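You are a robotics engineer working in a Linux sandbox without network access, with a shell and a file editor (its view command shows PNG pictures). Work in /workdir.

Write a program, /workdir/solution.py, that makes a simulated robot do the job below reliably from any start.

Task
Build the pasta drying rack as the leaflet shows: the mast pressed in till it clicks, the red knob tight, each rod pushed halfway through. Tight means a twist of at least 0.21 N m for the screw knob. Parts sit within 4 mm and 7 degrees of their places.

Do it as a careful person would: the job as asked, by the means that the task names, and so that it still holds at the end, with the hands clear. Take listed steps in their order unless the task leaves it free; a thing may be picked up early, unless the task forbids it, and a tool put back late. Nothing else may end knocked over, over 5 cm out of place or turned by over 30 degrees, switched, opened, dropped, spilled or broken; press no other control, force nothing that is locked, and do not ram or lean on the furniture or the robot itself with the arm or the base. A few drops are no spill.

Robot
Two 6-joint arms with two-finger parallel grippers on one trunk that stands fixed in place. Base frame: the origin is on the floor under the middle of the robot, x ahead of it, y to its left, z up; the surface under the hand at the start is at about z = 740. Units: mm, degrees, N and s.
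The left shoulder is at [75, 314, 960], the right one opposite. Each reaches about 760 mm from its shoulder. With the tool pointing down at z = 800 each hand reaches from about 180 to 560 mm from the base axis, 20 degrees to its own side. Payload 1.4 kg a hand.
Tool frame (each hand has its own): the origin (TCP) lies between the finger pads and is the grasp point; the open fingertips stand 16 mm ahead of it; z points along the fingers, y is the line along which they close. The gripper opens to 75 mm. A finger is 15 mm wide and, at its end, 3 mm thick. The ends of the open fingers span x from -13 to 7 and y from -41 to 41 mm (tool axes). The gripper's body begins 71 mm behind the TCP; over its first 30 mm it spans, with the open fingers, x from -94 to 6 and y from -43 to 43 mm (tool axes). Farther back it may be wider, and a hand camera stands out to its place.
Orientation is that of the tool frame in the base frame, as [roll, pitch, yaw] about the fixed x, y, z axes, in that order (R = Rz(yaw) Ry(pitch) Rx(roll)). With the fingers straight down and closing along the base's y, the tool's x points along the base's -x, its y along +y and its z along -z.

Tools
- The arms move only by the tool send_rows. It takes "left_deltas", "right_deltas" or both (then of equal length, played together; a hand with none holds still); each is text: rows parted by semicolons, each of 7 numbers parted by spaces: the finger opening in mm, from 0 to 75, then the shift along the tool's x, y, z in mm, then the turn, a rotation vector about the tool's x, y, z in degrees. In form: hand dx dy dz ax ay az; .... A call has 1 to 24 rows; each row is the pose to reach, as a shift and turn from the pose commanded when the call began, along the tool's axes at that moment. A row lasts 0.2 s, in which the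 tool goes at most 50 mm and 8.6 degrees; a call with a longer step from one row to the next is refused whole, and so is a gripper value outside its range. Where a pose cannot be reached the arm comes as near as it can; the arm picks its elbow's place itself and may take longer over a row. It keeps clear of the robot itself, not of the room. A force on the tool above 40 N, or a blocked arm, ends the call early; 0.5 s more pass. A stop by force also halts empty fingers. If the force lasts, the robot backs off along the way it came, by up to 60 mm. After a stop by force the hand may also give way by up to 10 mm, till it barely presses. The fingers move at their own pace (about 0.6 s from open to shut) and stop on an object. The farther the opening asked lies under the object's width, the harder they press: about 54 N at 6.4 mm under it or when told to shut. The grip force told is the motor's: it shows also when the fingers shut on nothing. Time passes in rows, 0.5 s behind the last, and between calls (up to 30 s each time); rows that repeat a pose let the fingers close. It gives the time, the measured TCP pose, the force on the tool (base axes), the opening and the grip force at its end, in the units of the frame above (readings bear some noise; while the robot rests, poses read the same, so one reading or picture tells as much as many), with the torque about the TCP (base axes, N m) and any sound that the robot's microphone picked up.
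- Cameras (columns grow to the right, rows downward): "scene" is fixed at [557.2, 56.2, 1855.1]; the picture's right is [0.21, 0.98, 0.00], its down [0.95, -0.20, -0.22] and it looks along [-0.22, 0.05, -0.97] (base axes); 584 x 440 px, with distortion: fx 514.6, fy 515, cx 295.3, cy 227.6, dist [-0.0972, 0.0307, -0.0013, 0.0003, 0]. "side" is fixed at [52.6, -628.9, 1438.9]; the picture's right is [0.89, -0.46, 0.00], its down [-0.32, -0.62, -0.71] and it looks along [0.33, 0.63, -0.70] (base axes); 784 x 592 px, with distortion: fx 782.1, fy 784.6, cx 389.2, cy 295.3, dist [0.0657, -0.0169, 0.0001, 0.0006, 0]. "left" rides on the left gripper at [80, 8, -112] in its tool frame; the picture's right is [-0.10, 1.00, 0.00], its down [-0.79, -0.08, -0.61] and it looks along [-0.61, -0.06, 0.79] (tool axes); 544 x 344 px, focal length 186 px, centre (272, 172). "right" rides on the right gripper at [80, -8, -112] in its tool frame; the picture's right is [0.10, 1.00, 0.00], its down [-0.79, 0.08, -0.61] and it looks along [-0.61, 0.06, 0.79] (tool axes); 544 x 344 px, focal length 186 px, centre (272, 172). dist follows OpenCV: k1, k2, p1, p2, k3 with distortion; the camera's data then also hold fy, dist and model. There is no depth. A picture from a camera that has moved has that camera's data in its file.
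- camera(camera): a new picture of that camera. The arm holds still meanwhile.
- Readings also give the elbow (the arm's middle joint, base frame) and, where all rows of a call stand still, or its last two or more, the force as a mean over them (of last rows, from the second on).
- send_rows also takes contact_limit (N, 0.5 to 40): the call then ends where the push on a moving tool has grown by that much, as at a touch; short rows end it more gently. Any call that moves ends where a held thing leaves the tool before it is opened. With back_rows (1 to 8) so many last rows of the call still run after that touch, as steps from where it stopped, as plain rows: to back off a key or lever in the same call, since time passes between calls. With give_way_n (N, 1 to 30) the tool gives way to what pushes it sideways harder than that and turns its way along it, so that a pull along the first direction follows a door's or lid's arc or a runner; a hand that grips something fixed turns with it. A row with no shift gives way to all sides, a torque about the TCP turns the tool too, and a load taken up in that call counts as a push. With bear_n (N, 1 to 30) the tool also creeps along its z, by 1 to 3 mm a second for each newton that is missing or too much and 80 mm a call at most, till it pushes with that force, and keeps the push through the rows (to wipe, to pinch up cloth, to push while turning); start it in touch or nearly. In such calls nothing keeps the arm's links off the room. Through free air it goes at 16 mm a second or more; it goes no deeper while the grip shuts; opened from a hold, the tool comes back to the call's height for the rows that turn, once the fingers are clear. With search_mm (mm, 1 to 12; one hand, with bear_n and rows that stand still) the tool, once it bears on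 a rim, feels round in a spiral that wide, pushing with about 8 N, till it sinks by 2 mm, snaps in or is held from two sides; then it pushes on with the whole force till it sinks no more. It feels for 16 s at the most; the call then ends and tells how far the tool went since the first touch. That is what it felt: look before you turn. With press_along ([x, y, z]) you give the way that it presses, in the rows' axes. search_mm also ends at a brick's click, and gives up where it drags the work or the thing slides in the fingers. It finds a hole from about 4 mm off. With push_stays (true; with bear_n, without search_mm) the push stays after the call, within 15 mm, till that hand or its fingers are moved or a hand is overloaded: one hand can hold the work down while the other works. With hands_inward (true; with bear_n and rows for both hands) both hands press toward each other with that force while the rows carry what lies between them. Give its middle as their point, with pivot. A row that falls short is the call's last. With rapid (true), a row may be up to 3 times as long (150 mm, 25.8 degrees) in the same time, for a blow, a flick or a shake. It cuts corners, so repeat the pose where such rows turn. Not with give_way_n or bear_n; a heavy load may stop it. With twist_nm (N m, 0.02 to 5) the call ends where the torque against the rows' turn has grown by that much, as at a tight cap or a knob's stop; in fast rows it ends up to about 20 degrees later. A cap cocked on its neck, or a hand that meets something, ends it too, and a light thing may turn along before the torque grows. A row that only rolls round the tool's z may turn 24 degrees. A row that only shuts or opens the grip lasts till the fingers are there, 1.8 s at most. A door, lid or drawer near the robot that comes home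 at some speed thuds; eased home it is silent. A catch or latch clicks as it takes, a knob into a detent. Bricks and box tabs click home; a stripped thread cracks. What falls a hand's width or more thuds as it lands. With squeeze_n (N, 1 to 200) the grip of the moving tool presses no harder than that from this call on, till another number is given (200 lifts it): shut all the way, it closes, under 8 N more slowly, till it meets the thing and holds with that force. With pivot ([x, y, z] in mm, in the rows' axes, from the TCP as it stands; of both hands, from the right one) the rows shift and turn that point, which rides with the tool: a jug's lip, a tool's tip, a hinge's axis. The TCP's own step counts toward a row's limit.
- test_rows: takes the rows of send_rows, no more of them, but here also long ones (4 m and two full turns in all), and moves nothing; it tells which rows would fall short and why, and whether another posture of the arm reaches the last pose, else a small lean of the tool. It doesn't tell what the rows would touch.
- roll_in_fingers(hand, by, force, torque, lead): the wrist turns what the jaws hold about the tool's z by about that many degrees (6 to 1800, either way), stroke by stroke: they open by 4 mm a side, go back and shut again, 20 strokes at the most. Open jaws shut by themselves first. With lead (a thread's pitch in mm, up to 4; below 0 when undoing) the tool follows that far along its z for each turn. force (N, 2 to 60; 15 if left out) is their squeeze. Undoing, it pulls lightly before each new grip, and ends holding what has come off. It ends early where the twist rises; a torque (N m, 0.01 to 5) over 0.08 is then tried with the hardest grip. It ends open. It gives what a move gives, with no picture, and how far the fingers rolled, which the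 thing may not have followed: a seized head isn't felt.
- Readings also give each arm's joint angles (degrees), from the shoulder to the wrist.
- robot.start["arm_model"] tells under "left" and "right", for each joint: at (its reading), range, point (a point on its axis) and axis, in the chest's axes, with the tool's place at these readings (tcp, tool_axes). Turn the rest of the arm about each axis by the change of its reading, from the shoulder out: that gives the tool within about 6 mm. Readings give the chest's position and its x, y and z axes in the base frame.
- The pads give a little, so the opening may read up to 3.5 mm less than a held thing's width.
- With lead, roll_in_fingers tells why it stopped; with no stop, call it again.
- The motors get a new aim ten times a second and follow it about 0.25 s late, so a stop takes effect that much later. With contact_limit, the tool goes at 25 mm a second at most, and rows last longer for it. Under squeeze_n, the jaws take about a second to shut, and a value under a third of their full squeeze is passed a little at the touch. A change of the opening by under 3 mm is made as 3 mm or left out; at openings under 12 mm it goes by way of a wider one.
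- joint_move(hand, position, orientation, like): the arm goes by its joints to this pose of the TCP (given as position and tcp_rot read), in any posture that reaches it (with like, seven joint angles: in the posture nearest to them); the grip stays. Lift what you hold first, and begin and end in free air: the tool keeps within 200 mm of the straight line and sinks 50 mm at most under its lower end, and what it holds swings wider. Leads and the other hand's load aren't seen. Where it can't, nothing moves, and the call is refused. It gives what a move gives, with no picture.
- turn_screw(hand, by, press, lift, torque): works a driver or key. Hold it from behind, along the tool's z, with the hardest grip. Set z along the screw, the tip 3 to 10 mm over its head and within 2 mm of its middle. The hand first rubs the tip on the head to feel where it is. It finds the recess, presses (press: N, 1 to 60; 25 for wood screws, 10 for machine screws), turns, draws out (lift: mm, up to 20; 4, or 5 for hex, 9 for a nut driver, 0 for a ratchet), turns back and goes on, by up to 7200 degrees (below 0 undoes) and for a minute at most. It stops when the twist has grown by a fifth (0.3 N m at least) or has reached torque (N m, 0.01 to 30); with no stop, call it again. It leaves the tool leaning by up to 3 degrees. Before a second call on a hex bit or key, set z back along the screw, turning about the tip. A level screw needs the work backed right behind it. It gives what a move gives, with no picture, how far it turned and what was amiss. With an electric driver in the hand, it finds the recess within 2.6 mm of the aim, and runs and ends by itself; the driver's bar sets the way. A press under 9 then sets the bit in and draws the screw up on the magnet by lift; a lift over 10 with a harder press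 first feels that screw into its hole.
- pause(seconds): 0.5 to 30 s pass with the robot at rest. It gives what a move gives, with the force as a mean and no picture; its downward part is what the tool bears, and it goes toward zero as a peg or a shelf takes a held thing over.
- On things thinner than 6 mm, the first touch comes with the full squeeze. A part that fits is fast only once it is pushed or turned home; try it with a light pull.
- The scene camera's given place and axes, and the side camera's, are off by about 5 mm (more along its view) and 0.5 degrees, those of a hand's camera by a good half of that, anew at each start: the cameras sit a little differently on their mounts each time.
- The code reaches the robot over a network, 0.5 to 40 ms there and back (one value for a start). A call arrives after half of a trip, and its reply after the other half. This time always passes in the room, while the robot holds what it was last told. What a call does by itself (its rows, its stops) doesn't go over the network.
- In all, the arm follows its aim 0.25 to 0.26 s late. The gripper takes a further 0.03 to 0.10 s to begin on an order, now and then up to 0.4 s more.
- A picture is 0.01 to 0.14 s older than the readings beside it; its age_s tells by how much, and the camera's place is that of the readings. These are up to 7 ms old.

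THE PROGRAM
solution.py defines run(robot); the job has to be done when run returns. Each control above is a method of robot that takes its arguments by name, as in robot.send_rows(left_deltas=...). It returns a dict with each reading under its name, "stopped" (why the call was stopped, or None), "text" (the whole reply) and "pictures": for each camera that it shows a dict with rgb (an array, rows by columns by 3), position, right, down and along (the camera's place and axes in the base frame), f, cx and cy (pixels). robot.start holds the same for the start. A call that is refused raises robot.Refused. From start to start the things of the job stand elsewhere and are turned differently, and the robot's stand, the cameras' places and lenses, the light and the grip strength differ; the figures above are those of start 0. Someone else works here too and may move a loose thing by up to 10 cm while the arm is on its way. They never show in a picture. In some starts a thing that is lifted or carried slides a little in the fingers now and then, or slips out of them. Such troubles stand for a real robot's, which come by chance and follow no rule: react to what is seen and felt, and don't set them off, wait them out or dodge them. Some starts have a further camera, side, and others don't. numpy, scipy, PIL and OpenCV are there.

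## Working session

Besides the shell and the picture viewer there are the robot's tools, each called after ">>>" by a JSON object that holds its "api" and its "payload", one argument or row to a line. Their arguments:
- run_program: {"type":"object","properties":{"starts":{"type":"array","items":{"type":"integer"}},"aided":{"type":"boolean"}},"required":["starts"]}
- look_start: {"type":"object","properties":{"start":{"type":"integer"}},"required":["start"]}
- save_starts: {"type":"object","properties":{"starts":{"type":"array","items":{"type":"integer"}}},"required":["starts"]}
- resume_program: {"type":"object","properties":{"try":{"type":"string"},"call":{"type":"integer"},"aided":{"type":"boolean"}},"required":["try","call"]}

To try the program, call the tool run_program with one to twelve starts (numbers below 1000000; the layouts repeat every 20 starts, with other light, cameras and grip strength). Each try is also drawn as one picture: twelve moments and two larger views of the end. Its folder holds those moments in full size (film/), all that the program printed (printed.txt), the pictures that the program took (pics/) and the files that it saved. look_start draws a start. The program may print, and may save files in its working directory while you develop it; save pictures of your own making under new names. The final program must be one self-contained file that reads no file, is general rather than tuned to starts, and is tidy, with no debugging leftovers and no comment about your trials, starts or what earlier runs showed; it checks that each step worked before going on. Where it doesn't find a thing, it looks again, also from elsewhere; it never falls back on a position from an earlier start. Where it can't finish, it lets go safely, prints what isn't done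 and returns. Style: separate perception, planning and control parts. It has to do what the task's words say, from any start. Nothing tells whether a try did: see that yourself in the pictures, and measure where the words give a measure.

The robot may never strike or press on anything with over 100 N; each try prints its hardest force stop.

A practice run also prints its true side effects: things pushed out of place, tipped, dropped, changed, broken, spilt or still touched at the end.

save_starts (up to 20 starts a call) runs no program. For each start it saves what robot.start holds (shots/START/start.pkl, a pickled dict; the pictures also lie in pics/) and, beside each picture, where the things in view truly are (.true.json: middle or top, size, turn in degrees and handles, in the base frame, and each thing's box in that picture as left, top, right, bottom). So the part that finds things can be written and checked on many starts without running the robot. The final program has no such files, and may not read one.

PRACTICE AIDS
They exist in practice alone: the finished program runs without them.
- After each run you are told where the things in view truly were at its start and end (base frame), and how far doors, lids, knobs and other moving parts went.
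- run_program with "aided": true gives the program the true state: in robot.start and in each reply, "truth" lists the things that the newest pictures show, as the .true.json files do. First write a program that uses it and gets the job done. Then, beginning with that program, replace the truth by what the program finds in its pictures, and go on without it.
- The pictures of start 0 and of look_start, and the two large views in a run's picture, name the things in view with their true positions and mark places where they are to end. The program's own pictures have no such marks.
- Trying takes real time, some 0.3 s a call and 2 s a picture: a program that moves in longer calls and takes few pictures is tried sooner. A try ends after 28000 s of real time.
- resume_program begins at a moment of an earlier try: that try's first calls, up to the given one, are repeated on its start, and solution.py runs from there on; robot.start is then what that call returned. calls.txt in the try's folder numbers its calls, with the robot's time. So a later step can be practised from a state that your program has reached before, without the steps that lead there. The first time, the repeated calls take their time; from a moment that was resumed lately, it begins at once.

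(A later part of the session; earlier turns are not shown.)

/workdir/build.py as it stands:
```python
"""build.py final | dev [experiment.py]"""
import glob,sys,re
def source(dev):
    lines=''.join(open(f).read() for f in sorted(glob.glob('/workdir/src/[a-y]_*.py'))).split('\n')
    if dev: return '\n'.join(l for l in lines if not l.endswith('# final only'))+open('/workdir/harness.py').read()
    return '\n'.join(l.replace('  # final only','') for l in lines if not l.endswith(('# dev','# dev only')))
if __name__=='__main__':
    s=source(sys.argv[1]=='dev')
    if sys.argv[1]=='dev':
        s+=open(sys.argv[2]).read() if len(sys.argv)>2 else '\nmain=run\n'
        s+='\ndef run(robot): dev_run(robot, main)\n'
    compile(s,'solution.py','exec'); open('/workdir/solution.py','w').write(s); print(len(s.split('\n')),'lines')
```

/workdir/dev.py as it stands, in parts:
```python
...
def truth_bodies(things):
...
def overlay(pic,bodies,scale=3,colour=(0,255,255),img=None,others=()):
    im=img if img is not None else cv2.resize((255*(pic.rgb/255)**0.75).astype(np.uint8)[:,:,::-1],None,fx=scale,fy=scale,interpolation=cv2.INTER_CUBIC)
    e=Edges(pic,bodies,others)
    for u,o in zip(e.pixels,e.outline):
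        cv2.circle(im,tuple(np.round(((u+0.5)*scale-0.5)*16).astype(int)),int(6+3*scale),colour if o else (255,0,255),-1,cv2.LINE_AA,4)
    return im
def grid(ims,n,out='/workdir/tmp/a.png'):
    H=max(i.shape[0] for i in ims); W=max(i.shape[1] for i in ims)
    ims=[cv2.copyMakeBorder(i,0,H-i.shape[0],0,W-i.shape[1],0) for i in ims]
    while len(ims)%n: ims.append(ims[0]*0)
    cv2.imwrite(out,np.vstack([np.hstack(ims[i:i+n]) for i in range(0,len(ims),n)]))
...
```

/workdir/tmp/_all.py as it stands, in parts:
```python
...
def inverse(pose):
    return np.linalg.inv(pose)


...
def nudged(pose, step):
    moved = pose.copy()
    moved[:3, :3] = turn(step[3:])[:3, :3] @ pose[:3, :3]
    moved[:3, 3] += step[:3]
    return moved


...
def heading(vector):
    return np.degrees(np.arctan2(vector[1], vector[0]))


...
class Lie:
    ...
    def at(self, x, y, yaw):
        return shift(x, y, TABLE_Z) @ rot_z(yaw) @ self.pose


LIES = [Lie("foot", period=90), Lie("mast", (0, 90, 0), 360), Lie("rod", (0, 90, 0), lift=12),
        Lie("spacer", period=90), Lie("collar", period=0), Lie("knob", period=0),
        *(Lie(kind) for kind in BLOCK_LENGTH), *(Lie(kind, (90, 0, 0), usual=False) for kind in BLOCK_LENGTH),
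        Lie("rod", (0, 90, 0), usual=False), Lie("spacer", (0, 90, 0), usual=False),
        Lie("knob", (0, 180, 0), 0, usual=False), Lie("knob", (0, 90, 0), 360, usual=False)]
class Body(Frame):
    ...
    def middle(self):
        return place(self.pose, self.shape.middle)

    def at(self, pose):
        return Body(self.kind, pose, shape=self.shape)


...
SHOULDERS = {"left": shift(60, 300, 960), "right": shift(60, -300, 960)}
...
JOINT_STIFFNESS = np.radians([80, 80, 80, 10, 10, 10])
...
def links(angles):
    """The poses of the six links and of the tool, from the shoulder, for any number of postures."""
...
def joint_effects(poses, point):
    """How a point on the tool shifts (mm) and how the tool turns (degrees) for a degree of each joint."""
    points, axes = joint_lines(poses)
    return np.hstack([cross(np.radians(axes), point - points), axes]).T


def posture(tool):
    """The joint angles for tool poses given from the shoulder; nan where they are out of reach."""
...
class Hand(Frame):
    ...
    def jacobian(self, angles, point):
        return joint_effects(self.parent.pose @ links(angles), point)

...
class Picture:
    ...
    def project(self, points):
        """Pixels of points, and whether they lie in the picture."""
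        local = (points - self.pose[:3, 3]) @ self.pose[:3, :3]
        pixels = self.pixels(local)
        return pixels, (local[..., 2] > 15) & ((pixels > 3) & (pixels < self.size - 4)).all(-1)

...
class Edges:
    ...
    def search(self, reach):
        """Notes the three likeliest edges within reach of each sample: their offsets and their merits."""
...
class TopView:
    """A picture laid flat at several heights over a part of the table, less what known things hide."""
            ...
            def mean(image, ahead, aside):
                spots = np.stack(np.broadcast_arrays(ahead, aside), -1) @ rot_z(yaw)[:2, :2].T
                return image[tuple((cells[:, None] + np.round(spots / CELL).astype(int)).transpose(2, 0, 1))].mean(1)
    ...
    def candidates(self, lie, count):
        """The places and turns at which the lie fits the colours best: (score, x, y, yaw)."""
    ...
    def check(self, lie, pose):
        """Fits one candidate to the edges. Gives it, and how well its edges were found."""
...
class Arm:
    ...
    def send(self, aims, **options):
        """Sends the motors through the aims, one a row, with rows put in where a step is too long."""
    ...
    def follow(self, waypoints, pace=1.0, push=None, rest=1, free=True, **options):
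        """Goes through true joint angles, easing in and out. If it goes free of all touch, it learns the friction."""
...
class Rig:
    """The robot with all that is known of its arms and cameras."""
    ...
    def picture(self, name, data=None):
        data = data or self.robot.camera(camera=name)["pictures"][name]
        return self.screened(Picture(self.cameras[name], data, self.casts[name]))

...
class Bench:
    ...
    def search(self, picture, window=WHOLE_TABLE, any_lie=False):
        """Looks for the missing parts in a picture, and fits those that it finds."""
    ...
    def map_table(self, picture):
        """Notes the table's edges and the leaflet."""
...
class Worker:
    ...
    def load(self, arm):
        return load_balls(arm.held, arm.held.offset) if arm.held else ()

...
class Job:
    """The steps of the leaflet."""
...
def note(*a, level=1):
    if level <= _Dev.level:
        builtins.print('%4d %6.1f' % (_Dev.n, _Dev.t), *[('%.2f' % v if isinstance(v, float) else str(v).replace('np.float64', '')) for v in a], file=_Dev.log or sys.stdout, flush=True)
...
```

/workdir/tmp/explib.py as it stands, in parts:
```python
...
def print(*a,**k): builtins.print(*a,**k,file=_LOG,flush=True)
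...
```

```bash
cd /workdir; grep -v " pic \|STATE\|trials" runs/020_start0/log.txt | cut -c1-150 | grep -v "^left_\|^right_\|^chest"
```

```text
   1    4.7 sv [ 12.59  11.13   4.38   3.04   1.66   0.57] [ -0.00  -0.30   0.81  -1.00  -0.07  -0.44]
   2    5.5 1 lag [ -0.06  -0.24   1.31  -2.26   0.52  -1.03]
   3    6.2    hold 1 [ -0.06  -0.25   1.30  -1.63   0.50  -0.79]
   4    6.9    hold 1 [ -0.06  -0.26   1.29  -1.63   0.50  -0.79]
   5    7.7 -1 lag [ -0.02   1.94  -1.29   2.94   0.79   1.44]
   6    8.5    hold 1 [ -0.06   1.60  -1.29   1.25   0.77   0.64]
   7    9.2    hold 1 [ -0.05   1.61  -1.29   1.23   0.77   0.58]
   8   10.0 1 lag [ -0.04  -2.37  -0.19  -2.16   0.05  -0.92]
   9   10.7    hold 1 [ -0.05  -1.77  -0.25  -0.58   0.01  -0.55]
  10   11.4    hold 1 [ -0.05  -1.76  -0.24  -0.58   0.01  -0.54]
  10   11.4 t: 10.0
  11   12.2    creep [ -0.04  -1.53  -0.88   0.24   0.05  -0.18] [ -0.01   0.00  -0.01  -0.02   0.02  -0.01]
  12   12.9    creep [ -0.09  -1.26  -1.59   1.06   0.10   0.17] [  0.05  -0.03   0.06  -0.02   0.01   0.01]
  13   13.6    creep [ -0.03  -0.92  -0.63   0.84   0.19   0.24] [ -0.06  -0.10  -1.61   1.01  -0.04   0.28]
  14   14.4    creep [ -0.02  -0.70  -1.23   1.34   0.24   0.57] [ -0.00   0.02  -0.05   0.31   0.00   0.02]
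  15   15.1    creep [ -0.02  -0.44  -1.00   0.93   0.31   0.42] [ -0.00  -0.03  -0.89   1.21  -0.01   0.50]
  16   15.8    creep [ -0.01  -0.20  -1.64   1.43   0.34   0.69] [ -0.00  -0.00  -0.01   0.30   0.02   0.09]
  17   16.6    creep [ -0.03   0.11  -1.27   1.24   0.41   0.54] [  0.02  -0.06  -1.02   0.99  -0.02   0.50]
  18   17.3    creep [ -0.00   0.33  -1.74   1.61   0.45   0.82] [ -0.03   0.02  -0.18   0.42   0.02   0.08]
  19   18.0    fine [ -0.00   0.37  -1.84   1.69   0.47   0.86] [ -0.00  -0.00  -0.02   0.07  -0.01   0.02]
  20   18.7    fine [  0.00   0.43  -1.96   1.86   0.48   0.90] [ -0.00  -0.01  -0.00  -0.02  -0.00   0.03]
  21   19.5    fine [  0.00   0.48  -2.08   2.01   0.49   0.97] [  0.00  -0.01  -0.00   0.00  -0.00  -0.00]
  22   20.2    fine [  0.00   0.52  -2.19   2.16   0.51   1.04] [  0.00   0.00  -0.01  -0.00  -0.01  -0.01]
  23   20.9    rows hold [  0.00   0.53  -2.18   2.16   0.51   1.05] [  0.00  -0.01  -0.00   0.00  -0.00  -0.00]
  24   21.6    rows hold [  0.00   0.52  -2.13   2.13   0.49   1.05] [ -0.00   0.01  -0.05   0.03   0.02  -0.01]
  25   22.3    rows hold [  0.00   0.53  -2.13   2.13   0.49   1.05] [  0.00  -0.01  -0.00   0.00  -0.00  -0.00]
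  26   23.1    rows hold [  0.00   0.53  -2.12   2.12   0.49   1.06] [  0.00  -0.01  -0.00   0.00  -0.00  -0.00]
  27   23.8    rows j6 [ -0.01   0.55  -1.40   1.35   0.49   0.64] [  0.01  -0.01  -0.72   0.78  -0.00   0.02]
  28   24.5    rows j6 [ -0.00   0.54  -1.31   1.04   0.45   0.24] [ -0.01   0.01  -0.09   0.30   0.04  -0.00]
  29   25.3    rows j6 [ -0.05   0.56  -0.87   0.45   0.43  -0.12] [  0.05  -0.02  -0.44   0.59   0.02  -0.03]
  30   26.0    rows j6 [ -0.04   0.52  -0.81   0.45   0.43  -0.46] [ -0.01   0.04  -0.06   0.00   0.01  -0.06]
  31   26.8    rows j6 [ -0.08   0.59   0.19  -0.35   0.45  -0.84] [  0.04  -0.07  -1.00   0.80  -0.02  -0.02]
  32   31.3 sv [ 12.21  10.70   4.90   3.15   2.19   0.29] [  0.00   0.49  -1.00   0.61   0.00   0.00]
  33   32.1 1 lag [  0.39   3.13  -3.72   3.15  -0.34   0.31]
  34   32.8    hold 1 [  0.40   2.22  -2.91   1.87  -0.33   0.32]
  35   33.5    hold 1 [  0.39   2.21  -2.89   1.80  -0.34   0.31]
  36   34.4 -1 lag [  0.37  -2.93   0.65  -2.36  -0.26   0.29]
  37   35.1    hold 1 [  0.36  -1.09   0.22  -0.40  -0.29   0.26]
  38   35.8    hold 1 [  0.35  -1.09   0.22  -0.40  -0.29   0.26]
  39   36.7 1 lag [  0.36   1.44  -0.09   1.99  -0.25   0.23]
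  40   37.4    hold 1 [  0.35   0.60  -0.43   0.16  -0.25   0.21]
  41   38.1    hold 1 [  0.33   0.60   0.05   0.12  -0.26   0.21]
  41   38.1 t: 36.7
  42   38.8    creep [  0.32   0.20   0.85  -0.36  -0.26   0.20] [  0.01   0.00  -0.00  -0.00  -0.00   0.00]
  43   39.6    creep [  0.33  -1.37  -1.09  -0.58  -0.24   0.23] [ -0.01   1.17   2.74  -0.27  -0.02  -0.03]
  44   40.3    creep [  0.31  -1.15  -0.40  -0.08  -0.28   0.21] [  0.02  -0.61   0.11  -0.98   0.03   0.02]
  45   41.0    creep [  0.30  -1.55   0.41  -0.56  -0.27   0.25] [  0.01   0.00  -0.00  -0.01  -0.01  -0.04]
  46   41.8    creep [  0.29  -1.94   1.21  -1.05  -0.27   0.24] [  0.01  -0.01  -0.00  -0.00  -0.00   0.00]
  47   42.5    creep [  0.29  -2.32   2.01  -1.54  -0.27   0.24] [ -0.00  -0.01  -0.00   0.00  -0.00  -0.00]
  48   43.2    creep [  0.27  -2.71   2.81  -2.03  -0.27   0.23] [  0.01  -0.01   0.00   0.01  -0.00   0.00]
  49   44.0    creep [  0.26  -3.10   3.61  -2.52  -0.27   0.23] [  0.01   0.00  -0.00  -0.00  -0.00   0.00]
  50   44.7    fine [  0.26  -3.15   3.74  -2.60  -0.27   0.22] [  0.00  -0.03   0.03  -0.01   0.00   0.00]
  51   45.4    fine [  0.26  -3.22   3.89  -2.68  -0.26   0.23] [  0.01  -0.01  -0.01  -0.01  -0.02  -0.00]
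  52   46.1    fine [  0.25  -1.19   0.43  -0.50  -0.29   0.18] [  0.01  -2.10   3.61  -2.27   0.03   0.05]
  53   46.8    fine [  0.25  -1.22   0.01  -0.28  -0.31   0.20] [ -0.00  -0.05   0.57  -0.31   0.02  -0.02]
  54   47.6    rows hold [  0.24  -1.21   0.00  -0.29  -0.31   0.20] [  0.01  -0.01   0.00   0.01  -0.00   0.00]
  55   48.3    rows hold [  0.24  -1.21   0.00  -0.29  -0.31   0.20] [  0.00   0.00   0.00   0.00   0.00   0.00]
  56   49.0    rows hold [  0.23  -1.21   0.00  -0.29  -0.31   0.20] [  0.01   0.00  -0.00  -0.00  -0.00   0.00]
  57   49.7    rows hold [  0.23  -1.26  -0.22  -0.19  -0.30   0.20] [ -0.00   0.05   0.22  -0.09  -0.01  -0.01]
  58   50.4    rows j6 [  0.22  -1.18  -0.71   0.03  -0.29  -0.20] [  0.02  -0.08   0.49  -0.22  -0.01   0.01]
  59   51.2    rows j6 [  0.23  -0.84   0.71  -0.15  -0.26  -0.44] [ -0.01  -0.34  -1.43   0.18  -0.03  -0.16]
  60   51.9    rows j6 [  0.22  -1.06  -0.72  -0.08  -0.24  -0.81] [  0.01   0.23   1.43  -0.07  -0.02  -0.03]
  61   52.8    rows j6 [  0.20  -1.01  -0.87   0.14  -0.27  -0.49] [  0.01  -0.05   0.16  -0.22   0.03  -0.72]
  62   53.6    rows j6 [  0.23  -0.81   0.10  -0.09  -0.23  -0.60] [ -0.03  -0.20  -0.97   0.24  -0.04  -0.29]
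  62   53.6 END cpu 0 real 66
```

```bash
cd /workdir
cat > tmp/q1.py <<'EOF'
from dev import *
rows=[]
for f in sorted(glob.glob('runs/01[2-8]*/traces.pkl')):
    for n,side,start,wanted,motors,aim,ways,free,held,carry in pickle.load(open(f,'rb')):
        step=wanted-start
        if free and np.abs(step).max()<2.5:
            P=links(motors); J=joint_effects(P,P[6,:3,3]); sv=np.linalg.svd(J*np.array([1,1,1,3,3,3])[:,None])[1][-1]
            fm=np.sin(np.radians(motors[2]-13.8))*np.sqrt(np.cos(np.radians(motors[4])))
            used=np.abs(step)>0.02
            e=motors-wanted
            rows.append((sv,fm,np.linalg.norm(J[:3]@e),np.linalg.norm(J[:3]@step),np.abs(e*~used).max(),np.abs(e*used).max(),used[1] or used[2]))
r=np.array(rows); print(len(r))
for lo,hi in ((0,.4),(.4,.6),(.6,.8),(.8,1),(1,1.15),(1.15,2)):
    for big in (0,1):
        m=(r[:,0]>=lo)&(r[:,0]<hi)&(r[:,6]==big)
        if m.any(): print(lo,hi,'j2/j3 used' if big else 'only fine ',m.sum(),'firm',r[m,1].mean().round(2),'tool err med/90',np.percentile(r[m,2],(50,90)),'step',np.median(r[m,3]).round(1),'unused moved',np.percentile(r[m,4],(50,90)),'used err',np.percentile(r[m,5],(50,90)))
EOF
./py tmp/q1.py
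```

```text
127
0.4 0.6 only fine  7 firm 0.48 tool err med/90 [3.03 4.72] step 1.6 unused moved [0.41 0.84] used err [0.55 0.87]
0.4 0.6 j2/j3 used 16 firm 0.47 tool err med/90 [4.49 7.16] step 4.9 unused moved [0.37 0.56] used err [0.76 1.32]
0.6 0.8 only fine  38 firm 0.61 tool err med/90 [1.19 2.90] step 1.9 unused moved [0.16 0.61] used err [0.30 0.67]
0.6 0.8 j2/j3 used 9 firm 0.63 tool err med/90 [1.81 3.67] step 2.9 unused moved [0.05 0.18] used err [0.40 0.74]
0.8 1 only fine  27 firm 0.78 tool err med/90 [0.74 1.42] step 0.8 unused moved [0.08 0.20] used err [0.19 0.50]
0.8 1 j2/j3 used 9 firm 0.77 tool err med/90 [1.22 3.27] step 2.5 unused moved [0.08 0.21] used err [0.18 0.43]
1 1.15 only fine  7 firm 0.86 tool err med/90 [0.64 1.21] step 1.5 unused moved [0.11 0.20] used err [0.20 0.31]
1 1.15 j2/j3 used 4 firm 0.94 tool err med/90 [0.91 1.79] step 9.0 unused moved [0.03 0.16] used err [0.27 0.57]
1.15 2 only fine  7 firm 0.96 tool err med/90 [0.70 1.43] step 0.9 unused moved [0.08 0.15] used err [0.15 0.28]
1.15 2 j2/j3 used 3 firm 0.99 tool err med/90 [1.09 2.29] step 3.5 unused moved [0.05 0.10] used err [0.17 0.57]
```

```bash
cd /workdir; cat > tmp/e16.py <<'EOF'
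def main(robot):
    np.set_printoptions(formatter={'float':lambda v:'%6.2f'%v})
    rig=Rig(robot); a=rig.arms['left']; h=a.hand
    q0=np.array([0,50,32,70,0,0.])
    a.follow([q0]); P=SHOULDERS['left']@links(a.aim)[6]; out=[]
    def goto(step,tag):
        pose=nudged(P,np.array(step,float)); m=h.motors
        a.send([posture(inverse(SHOULDERS['left'])@pose)]); out.append((tag,step,pose,a.aim,h.motors,rig.readings['left_contact_force'],rig.readings['left_torque']))
        note(tag,np.array(step,float),'aim3 %.2f motor3 %.2f'%(a.aim[2],h.motors[2]),pose[:3,3],'*' if abs(h.motors[2]-m[2])>.1 else '')
    for x in [*np.arange(0,-3.1,-.15),*np.arange(-3,0.1,.15)]: goto((x,0,0,0,0,0),'x')
    for r in [*np.arange(0,1.01,.05),*np.arange(1,-.01,-.05)]: goto((0,0,0,0,r,0),'ry')
    pickle.dump(out,open('out.pkl','wb'))
EOF
python3 build.py dev tmp/e16.py
```

```text
2748 lines
```

>>> {"api": "run_program", "payload": {
  "starts": [0]
}}

```text
start 0: the program ran to its end; ended at 65 s after 85 calls; force stops 0; side effects: none; picture: runs/021_start0/film.png
truly, at the start (base frame, mm): marble foot middle [339.0, 57.0, 755.0], turned -92.0 degrees; short cross block middle [257.0, 535.0, 752.0], turned -126.0 degrees; drying rod middle [365.0, -129.0, 757.0], turned -85.0 degrees; drying rod middle [368.0, -164.0, 757.0], turned -85.0 degrees; square spacer middle [593.0, 291.0, 753.0], turned -112.0 degrees; medium cross block middle [478.0, 370.0, 752.0], turned -177.0 degrees; drying rod middle [372.0, -200.0, 757.0], turned -85.0 degrees; drying rod middle [375.0, -236.0, 757.0], turned -85.0 degrees; square spacer middle [336.0, 441.0, 753.0], turned 122.0 degrees; long cross block middle [297.0, 297.0, 752.0], turned -51.0 degrees; drying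 rod middle [378.0, -272.0, 757.0], turned -85.0 degrees; drying rod middle [382.0, -308.0, 757.0], turned -85.0 degrees; round collar middle [601.0, 411.0, 744.0], turned 123.0 degrees; rack mast middle [364.0, 180.0, 754.0], turned -83.0 degrees; screw knob middle [505.0, -12.0, 753.0], turned 36.0 degrees; rod rest middle [373.0, -218.0, 749.0], turned -85.0 degrees
truly, at the end (base frame, mm): marble foot middle [339.0, 57.0, 755.0], turned -92.0 degrees; short cross block middle [257.0, 535.0, 752.0], turned -126.0 degrees; drying rod middle [365.0, -129.0, 757.0], turned -85.0 degrees; drying rod middle [368.0, -164.0, 757.0], turned -85.0 degrees; square spacer middle [593.0, 291.0, 753.0], turned -112.0 degrees; medium cross block middle [478.0, 370.0, 752.0], turned -177.0 degrees; drying rod middle [372.0, -200.0, 757.0], turned -85.0 degrees; drying rod middle [375.0, -236.0, 757.0], turned -85.0 degrees; square spacer middle [336.0, 441.0, 753.0], turned 122.0 degrees; long cross block middle [297.0, 297.0, 752.0], turned -51.0 degrees; drying rod middle [378.0, -272.0, 757.0], turned -85.0 degrees; drying rod middle [382.0, -308.0, 757.0], turned -85.0 degrees; round collar middle [601.0, 411.0, 744.0], turned 123.0 degrees; rack mast middle [364.0, 180.0, 754.0], turned -83.0 degrees; screw knob middle [505.0, -12.0, 753.0], turned 36.0 degrees; rod rest middle [373.0, -218.0, 749.0], turned -85.0 degrees
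```

```bash
cd /workdir; cat > tmp/q2.py <<'EOF'
from dev import *
import matplotlib; matplotlib.use('Agg'); import matplotlib.pyplot as plt
o=pickle.load(open(f'runs/{sys.argv[1]}/out.pkl','rb'))
fig,ax=plt.subplots(4,1,figsize=(12,9))
for k,j in enumerate((1,2,3)):
    ax[k].plot([r[3][j] for r in o],'.-'); ax[k].plot([r[4][j] for r in o],'.-'); ax[k].set_ylabel('j%d'%(j+1)); ax[k].grid()
ax[3].plot([r[5] for r in o],'.-'); ax[3].grid()
plt.tight_layout(); plt.savefig('tmp/a.png',dpi=80)
EOF
./py tmp/q2.py 021_start0 2>&1 | tail -3; grep "\*" runs/021_start0/log.txt | cut -c1-130
```

```text
    import matplotlib; matplotlib.use('Agg'); import matplotlib.pyplot as plt
    ^^^^^^^^^^^^^^^^^
ModuleNotFoundError: No module named 'matplotlib'
   6    7.3 x [ -0.60   0.00   0.00   0.00   0.00   0.00] aim3 31.72 motor3 32.99 [597.36 293.43 989.46] *
   7    8.0 x [ -0.75   0.00   0.00   0.00   0.00   0.00] aim3 31.90 motor3 32.62 [597.21 293.43 989.46] *
   8    8.8 x [ -0.90   0.00   0.00   0.00   0.00   0.00] aim3 32.08 motor3 31.98 [597.06 293.43 989.46] *
   9    9.5 x [ -1.05   0.00   0.00   0.00   0.00   0.00] aim3 32.26 motor3 31.72 [596.91 293.43 989.46] *
  14   13.1 x [ -1.80   0.00   0.00   0.00   0.00   0.00] aim3 33.13 motor3 31.38 [596.16 293.43 989.46] *
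  18   16.0 x [ -2.40   0.00   0.00   0.00   0.00   0.00] aim3 33.80 motor3 31.61 [595.56 293.43 989.46] *
  23   19.6 x [ -3.00   0.00   0.00   0.00   0.00   0.00] aim3 34.44 motor3 31.79 [594.96 293.43 989.46] *
  25   21.0 x [ -2.70   0.00   0.00   0.00   0.00   0.00] aim3 34.12 motor3 33.38 [595.26 293.43 989.46] *
  27   22.5 x [ -2.40   0.00   0.00   0.00   0.00   0.00] aim3 33.80 motor3 33.84 [595.56 293.43 989.46] *
  28   23.2 x [ -2.25   0.00   0.00   0.00   0.00   0.00] aim3 33.63 motor3 33.38 [595.71 293.43 989.46] *
  34   27.5 x [ -1.35   0.00   0.00   0.00   0.00   0.00] aim3 32.61 motor3 32.88 [596.61 293.43 989.46] *
  37   29.8 x [ -0.90   0.00   0.00   0.00   0.00   0.00] aim3 32.08 motor3 31.89 [597.06 293.43 989.46] *
  38   30.5 x [ -0.75   0.00   0.00   0.00   0.00   0.00] aim3 31.90 motor3 31.43 [597.21 293.43 989.46] *
  41   32.7 x [ -0.30   0.00   0.00   0.00   0.00   0.00] aim3 31.35 motor3 31.10 [597.66 293.43 989.46] *
  43   34.4 x [ -0.00   0.00   0.00   0.00   0.00   0.00] aim3 30.97 motor3 30.44 [597.96 293.43 989.46] *
  46   36.5 ry [  0.00   0.00   0.00   0.00   0.10   0.00] aim3 30.34 motor3 30.11 [597.96 293.43 989.46] *
  55   43.0 ry [  0.00   0.00   0.00   0.00   0.55   0.00] aim3 27.14 motor3 27.21 [597.96 293.43 989.46] *
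  56   43.7 ry [  0.00   0.00   0.00   0.00   0.60   0.00] aim3 26.74 motor3 26.69 [597.96 293.43 989.46] *
  61   47.3 ry [  0.00   0.00   0.00   0.00   0.85   0.00] aim3 24.50 motor3 26.19 [597.96 293.43 989.46] *
  64   49.5 ry [  0.00   0.00   0.00   0.00   1.00   0.00] aim3 22.90 motor3 26.71 [597.96 293.43 989.46] *
  65   50.2 ry [  0.00   0.00   0.00   0.00   1.00   0.00] aim3 22.90 motor3 27.28 [597.96 293.43 989.46] *
  68   52.4 ry [  0.00   0.00   0.00   0.00   0.85   0.00] aim3 24.50 motor3 26.18 [597.96 293.43 989.46] *
  70   53.9 ry [  0.00   0.00   0.00   0.00   0.75   0.00] aim3 25.44 motor3 25.69 [597.96 293.43 989.46] *
  71   54.6 ry [  0.00   0.00   0.00   0.00   0.70   0.00] aim3 25.89 motor3 25.55 [597.96 293.43 989.46] *
  72   55.3 ry [  0.00   0.00   0.00   0.00   0.65   0.00] aim3 26.32 motor3 25.01 [597.96 293.43 989.46] *
  77   58.9 ry [  0.00   0.00   0.00   0.00   0.40   0.00] aim3 28.28 motor3 25.57 [597.96 293.43 989.46] *
  78   59.6 ry [  0.00   0.00   0.00   0.00   0.35   0.00] aim3 28.64 motor3 28.68 [597.96 293.43 989.46] *
  79   60.4 ry [  0.00   0.00   0.00   0.00   0.30   0.00] aim3 29.00 motor3 29.11 [597.96 293.43 989.46] *
  80   61.1 ry [  0.00   0.00   0.00   0.00   0.25   0.00] aim3 29.34 motor3 29.21 [597.96 293.43 989.46] *
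  81   61.8 ry [  0.00   0.00   0.00   0.00   0.20   0.00] aim3 29.68 motor3 29.48 [597.96 293.43 989.46] *
  82   62.5 ry [  0.00   0.00   0.00   0.00   0.15   0.00] aim3 30.01 motor3 29.31 [597.96 293.43 989.46] *
```

```bash
cd /workdir; cat >> dev.py <<'EOF'
def plot(panels,out='/workdir/tmp/a.png',W=1100,H=220):
    ims=[]
    for title,series in panels:
        im=np.full((H,W,3),255,np.uint8); series=[np.asarray(s,float) for s in series]; lo=min(np.nanmin(s) for s in series); hi=max(np.nanmax(s) for s in series)+1e-9
        for s,c in zip(series,[(200,0,0),(0,0,220),(0,150,0),(0,150,200),(150,0,150)]):
            pts=np.column_stack([np.linspace(10,W-10,len(s)),H-10-(s-lo)/(hi-lo)*(H-30)]).astype(np.int32); cv2.polylines(im,[pts],False,c,1,cv2.LINE_AA)
            for p in pts: cv2.circle(im,tuple(p),2,c,-1)
        cv2.putText(im,'%s  [%.2f, %.2f]'%(title,lo,hi),(10,14),0,.5,(0,0,0)); im[-1]=0; ims.append(im)
    cv2.imwrite(out,np.vstack(ims))
EOF
cat > tmp/q2.py <<'EOF'
from dev import *
o=pickle.load(open(f'runs/{sys.argv[1]}/out.pkl','rb'))
est=[]
for tag,step,pose,aim,m,F,T in o:
    P=SHOULDERS['left']@links(m); J=joint_effects(P,P[6,:3,3]); est.append(m-(np.degrees(J[:3]).T@np.array(F)/1000+J[3:].T@np.array(T))/JOINT_STIFFNESS)
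est=np.array(est)
plot([('j%d aim, motor, aim by force'%(j+1),[[r[3][j] for r in o],[r[4][j] for r in o],est[:,j]]) for j in (1,2,3)]+[('force',np.array([r[5] for r in o]).T)])
EOF
./py tmp/q2.py 021_start0 2>&1 | tail -3
```

```text
(no output)
```

View /workdir/tmp/a.png

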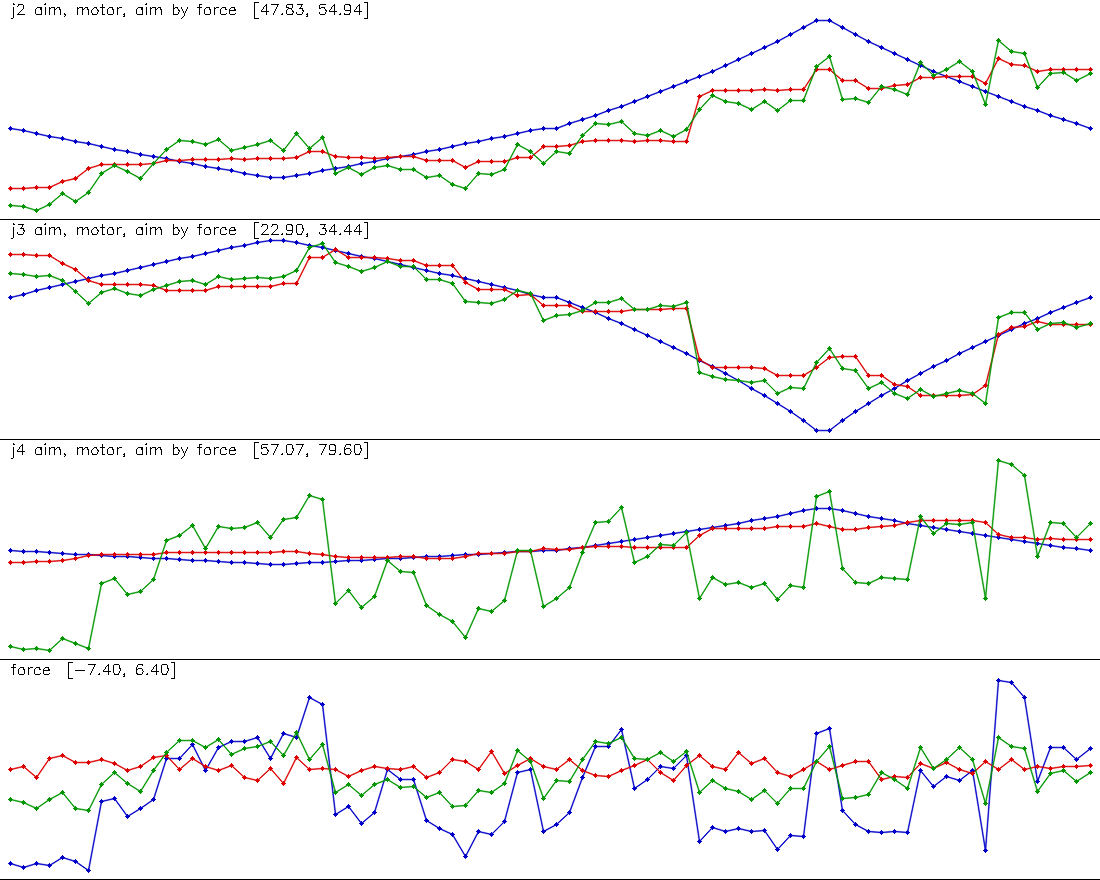

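```bash
cd /workdir; cat > tmp/e17.py <<'EOF'
def main(robot):
    np.set_printoptions(formatter={'float':lambda v:'%6.2f'%v})
    rig=Rig(robot); a=rig.arms['left']; h=a.hand; out=[]
    for q0 in (np.array([-5,50,57,8,61,-50.]),np.array([10,50,36,70,10,60.])):
        a.follow([q0]); J=h.jacobian(h.angles,h.pose[:3,3])*np.array([1,1,1,3,3,3])[:,None]; U,S,V=np.linalg.svd(J); v=V[-1]/np.abs(V[-1]).max(); note('sv',S,v)
        base=a.aim.copy(); base[0]=h.motors[0]
        w=np.array([.2,0,0,0,0,0])
        for sign in (1,-1,1,-1):
            goal=base+sign*5*v
            a.send(list(np.linspace(a.aim,goal,3)[1:])+[goal]); note(sign,'lag      ',a.lag)
            for n in (1,1,3):
                a.send([goal+w,goal-w]*n+[goal]); note('   wiggle',n,a.lag)
        for k in range(6):
            m=h.motors; goal=a.aim-0.8*v; a.send([goal+w,goal-w]*2+[goal]); note('   creep   ',a.lag,h.motors-m)
EOF
python3 build.py dev tmp/e17.py
```

```text
2750 lines
```

>>> {"api": "run_program", "payload": {
  "starts": [0]
}}

```text
start 0: the program ran to its end; ended at 70 s after 46 calls; force stops 0; side effects: none; picture: runs/022_start0/film.png
truly, at the start (base frame, mm): marble foot middle [339.0, 57.0, 755.0], turned -92.0 degrees; short cross block middle [257.0, 535.0, 752.0], turned -126.0 degrees; drying rod middle [365.0, -129.0, 757.0], turned -85.0 degrees; drying rod middle [368.0, -164.0, 757.0], turned -85.0 degrees; square spacer middle [593.0, 291.0, 753.0], turned -112.0 degrees; medium cross block middle [478.0, 370.0, 752.0], turned -177.0 degrees; drying rod middle [372.0, -200.0, 757.0], turned -85.0 degrees; drying rod middle [375.0, -236.0, 757.0], turned -85.0 degrees; square spacer middle [336.0, 441.0, 753.0], turned 122.0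 degrees; long cross block middle [297.0, 297.0, 752.0], turned -51.0 degrees; drying rod middle [378.0, -272.0, 757.0], turned -85.0 degrees; drying rod middle [382.0, -308.0, 757.0], turned -85.0 degrees; round collar middle [601.0, 411.0, 744.0], turned 123.0 degrees; rack mast middle [364.0, 180.0, 754.0], turned -83.0 degrees; screw knob middle [505.0, -12.0, 753.0], turned 36.0 degrees; rod rest middle [373.0, -218.0, 749.0], turned -85.0 degrees
truly, at the end (base frame, mm): marble foot middle [339.0, 57.0, 755.0], turned -92.0 degrees; short cross block middle [257.0, 535.0, 752.0], turned -126.0 degrees; drying rod middle [365.0, -129.0, 757.0], turned -85.0 degrees; drying rod middle [368.0, -164.0, 757.0], turned -85.0 degrees; square spacer middle [593.0, 291.0, 753.0], turned -112.0 degrees; medium cross block middle [478.0, 370.0, 752.0], turned -177.0 degrees; drying rod middle [372.0, -200.0, 757.0], turned -85.0 degrees; drying rod middle [375.0, -236.0, 757.0], turned -85.0 degrees; square spacer middle [336.0, 441.0, 753.0], turned 122.0 degrees; long cross block middle [297.0, 297.0, 752.0], turned -51.0 degrees; drying rod middle [378.0, -272.0, 757.0], turned -85.0 degrees; drying rod middle [382.0, -308.0, 757.0], turned -85.0 degrees; round collar middle [601.0, 411.0, 744.0], turned 123.0 degrees; rack mast middle [364.0, 180.0, 754.0], turned -83.0 degrees; screw knob middle [505.0, -12.0, 753.0], turned 36.0 degrees; rod rest middle [373.0, -218.0, 749.0], turned -85.0 degrees
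```

```bash
cd /workdir; cut -c1-150 runs/022_start0/log.txt
```

```text
   1    4.7 sv [ 12.59  11.13   4.38   3.03   1.67   0.57] [ -0.00  -0.30   0.81  -1.00  -0.07  -0.44]
   2    5.8 1 lag       [ -0.05   0.28   0.25  -0.85   0.59  -0.60]
   3    7.0    wiggle 1 [ -0.11   0.31   0.13  -0.27   0.55  -0.52]
   4    8.1    wiggle 1 [ -0.03   0.29   0.14  -0.26   0.55  -0.43]
   5   10.0    wiggle 3 [ -0.08   0.30   0.07  -0.16   0.49  -0.42]
   6   11.1 -1 lag       [ -0.06   1.11  -0.38   0.83   0.78   0.83]
   7   12.2    wiggle 1 [ -0.04   0.89   0.12   0.36   0.69   0.69]
   8   13.4    wiggle 1 [ -0.03   0.87   0.19   0.32   0.70   0.64]
   9   15.3    wiggle 3 [ -0.02   0.88   0.12   0.35   0.68   0.62]
  10   16.4 1 lag       [ -0.07  -2.18   0.77  -1.25   0.05  -0.82]
  11   17.5    wiggle 1 [ -0.05  -2.04   0.78  -0.87   0.06  -0.67]
  12   18.7    wiggle 1 [ -0.01  -1.95   0.69  -0.85   0.08  -0.61]
  13   20.6    wiggle 3 [ -0.09  -1.91   0.53  -0.69   0.08  -0.59]
  14   21.7 -1 lag       [ -0.09   1.23   0.32   0.24   0.55   0.31]
  15   22.8    wiggle 1 [ -0.12   1.19   0.34  -0.14   0.58   0.12]
  16   23.9    wiggle 1 [ -0.12   1.13   0.44  -0.14   0.57   0.09]
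  17   25.9    wiggle 3 [ -0.07   1.14  -0.00  -0.10   0.55   0.12]
  18   27.4    creep    [ -0.05   1.37  -0.66   0.71   0.62   0.47] [ -0.02   0.02   0.00  -0.01  -0.01   0.00]
  19   28.9    creep    [ -0.01   1.10  -0.19   0.32   0.59   0.24] [ -0.03   0.50  -1.12   1.19   0.09   0.58]
  20   30.4    creep    [  0.06   1.17  -0.63   1.06   0.66   0.57] [ -0.07   0.18  -0.21   0.06  -0.02   0.02]
  21   32.0    creep    [ -0.04   1.27  -0.41   0.23   0.66   0.30] [  0.10   0.14  -0.87   1.63   0.06   0.62]
  22   33.5    creep    [ -0.04   1.11  -0.25   0.61   0.67   0.50] [  0.00   0.39  -0.81   0.41   0.05   0.15]
  23   35.0    creep    [ -0.06   1.42  -0.59   0.37   0.68   0.19] [  0.01  -0.06  -0.32   1.04   0.04   0.67]
  24   39.1 sv [ 12.01  10.55   4.98   3.20   2.23   0.36] [  0.00   0.50  -1.00   0.63   0.00   0.01]
  25   40.3 1 lag       [  0.09   1.35  -2.50   1.88  -0.22   0.51]
  26   41.4    wiggle 1 [  0.06   0.92   0.01   0.31  -0.23   0.39]
  27   42.5    wiggle 1 [  0.07   0.79   0.13   0.09  -0.22   0.41]
  28   44.4    wiggle 3 [  0.08   0.39  -1.37   0.49  -0.24   0.40]
  29   45.6 -1 lag       [  0.08  -1.54   0.87  -0.94  -0.19   0.32]
  30   46.7    wiggle 1 [  0.14  -1.55   0.24  -0.56  -0.17   0.36]
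  31   47.8    wiggle 1 [  0.15  -1.53  -0.27  -0.28  -0.17   0.33]
  32   49.7    wiggle 3 [  0.08  -1.19   0.67  -0.25  -0.16   0.31]
  33   51.0 1 lag       [  0.09   0.16   0.76  -0.45  -0.13   0.40]
  34   52.2    wiggle 1 [  0.16  -0.57  -0.29  -0.38  -0.11   0.40]
  35   53.3    wiggle 1 [  0.11  -0.34  -0.38   0.41  -0.13   0.40]
  36   55.2    wiggle 3 [  0.11  -0.65  -0.47   0.12  -0.13   0.42]
  37   56.3 -1 lag       [  0.03  -1.87   1.57  -1.57  -0.17   0.35]
  38   57.5    wiggle 1 [  0.06  -1.79   0.65  -0.78  -0.14   0.31]
  39   58.6    wiggle 1 [  0.01  -1.50   0.01  -0.34  -0.16   0.35]
  40   60.5    wiggle 3 [  0.02  -1.40  -0.20  -0.24  -0.17   0.31]
  41   62.0    creep    [  0.02  -1.61   0.16  -0.58  -0.16   0.27] [ -0.01  -0.19   0.44  -0.17  -0.02   0.04]
  42   63.5    creep    [  0.10  -2.02   1.03  -1.09  -0.15   0.32] [ -0.08   0.01  -0.07   0.01  -0.01  -0.06]
  43   65.0    creep    [  0.03  -1.98   1.06  -1.00  -0.16   0.32] [  0.07  -0.44   0.77  -0.60   0.01  -0.00]
  44   66.6    creep    [ -0.02  -1.85   0.64  -0.77  -0.19   0.26] [  0.05  -0.53   1.22  -0.74   0.02   0.06]
  45   68.1    creep    [  0.02  -2.17   1.30  -1.21  -0.17   0.33] [ -0.04  -0.08   0.14  -0.07  -0.02  -0.07]
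  46   69.6    creep    [ -0.03  -1.52   0.20  -0.56  -0.18   0.25] [  0.05  -1.05   1.91  -1.16   0.01   0.07]
  46   69.6 END cpu 0 real 84
```

```bash
cd /workdir; cat > tmp/f21.py <<'EOF'
from dev import *
Dev.pics=False; Dev.level=0
ims=[]
for s,kind in ((0,'mast'),(12,'mast'),(13,'mast'),(18,'mast'),(1,'foot'),(7,'medium block')):
    st=pickle.load(open(f'shots/{s}/start.pkl','rb'))
    class R:
        start=st; Refused=Exception
    j=Job(R()); w=j.fitter; b=w.bench
    p=w.rig.picture('scene',st['pictures']['scene']); b.map_table(p); b.search(p)
    tr=truth_bodies((lambda d: d['things'] if isinstance(d,dict) else d)(json.load(open(glob.glob(f'shots/{s}/**/*scene*true.json',recursive=True)[0]))))
    t=[x for x in tr if x.kind==kind][0]
    v=TopView(p,b.known+b.fittings); lie=[l for l in LIES if l.kind==kind][0]
    print(s,kind,t.middle,heading(t.pose[:3,2]),[ (q.kind,q.middle) for q in b.parts if np.linalg.norm(q.middle-t.middle)<160 and q.kind!='rod'])
    im=overlay(p,b.parts,3)
    for score,*spot in v.candidates(lie,2):
        body,share,holes,filling=v.check(lie,lie.at(*spot)); print('    ',np.array([score,*spot]),body.middle,np.array([share,holes,filling]))
        im=overlay(p,[body],3,(0,0,255),im)
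    u=p.project(t.middle[None])[0][0]*3; im=cv2.copyMakeBorder(im,300,300,300,300,0); ims.append(im[int(u[1])+300-180:int(u[1])+300+180,int(u[0])+300-260:int(u[0])+300+260])
grid(ims,3)
EOF
./py tmp/f21.py
```

```text
0 mast [364.00 180.00 754.00] 7.000000000016433 [('long block', array([300.55, 288.18, 752.00])), ('foot', array([341.16, 48.55, 755.00]))]
     [0.82 357.00 170.00 6.81] [350.98 171.12 754.00] [0.79 0.80 0.72]
12 mast [547.00 183.00 754.00] 7.000000000016433 [('spacer', array([554.07, 252.13, 753.00])), ('medium block', array([546.20, 90.37, 752.00]))]
     [0.83 540.00 182.00 8.52] [549.08 183.34 754.01] [0.95 0.80 0.94]
13 mast [394.00 19.00 754.00] 2.0000000000159712 [('foot', array([368.70, -101.24, 755.00])), ('collar', array([466.05, 133.67, 744.50])), ('short block', array([383.50, 123.34, 751.99]))]
     [0.82 375.00 14.00 1.70] [378.21 13.48 754.01] [0.73 0.80 0.91]
18 mast [442.00 6.00 754.00] -1.9999999999847196 [('foot', array([459.33, -102.85, 755.00])), ('short block', array([454.39, 105.89, 752.00])), ('spacer', array([373.68, 138.73, 753.00]))]
     [0.82 423.00 8.00 357.73] [424.99 8.23 754.00] [0.79 0.80 0.89]
1 foot [286.00 -90.00 755.00] 0.0 []
     [0.57 801.00 -382.00 69.43] [800.76 -379.32 755.00] [0.62 0.12 0.38]
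7 medium block [618.00 222.00 752.00] 0.0 []
     [0.57 321.00 -334.00 168.75] [318.94 -335.55 752.00] [0.78 0.28 0.43]
```

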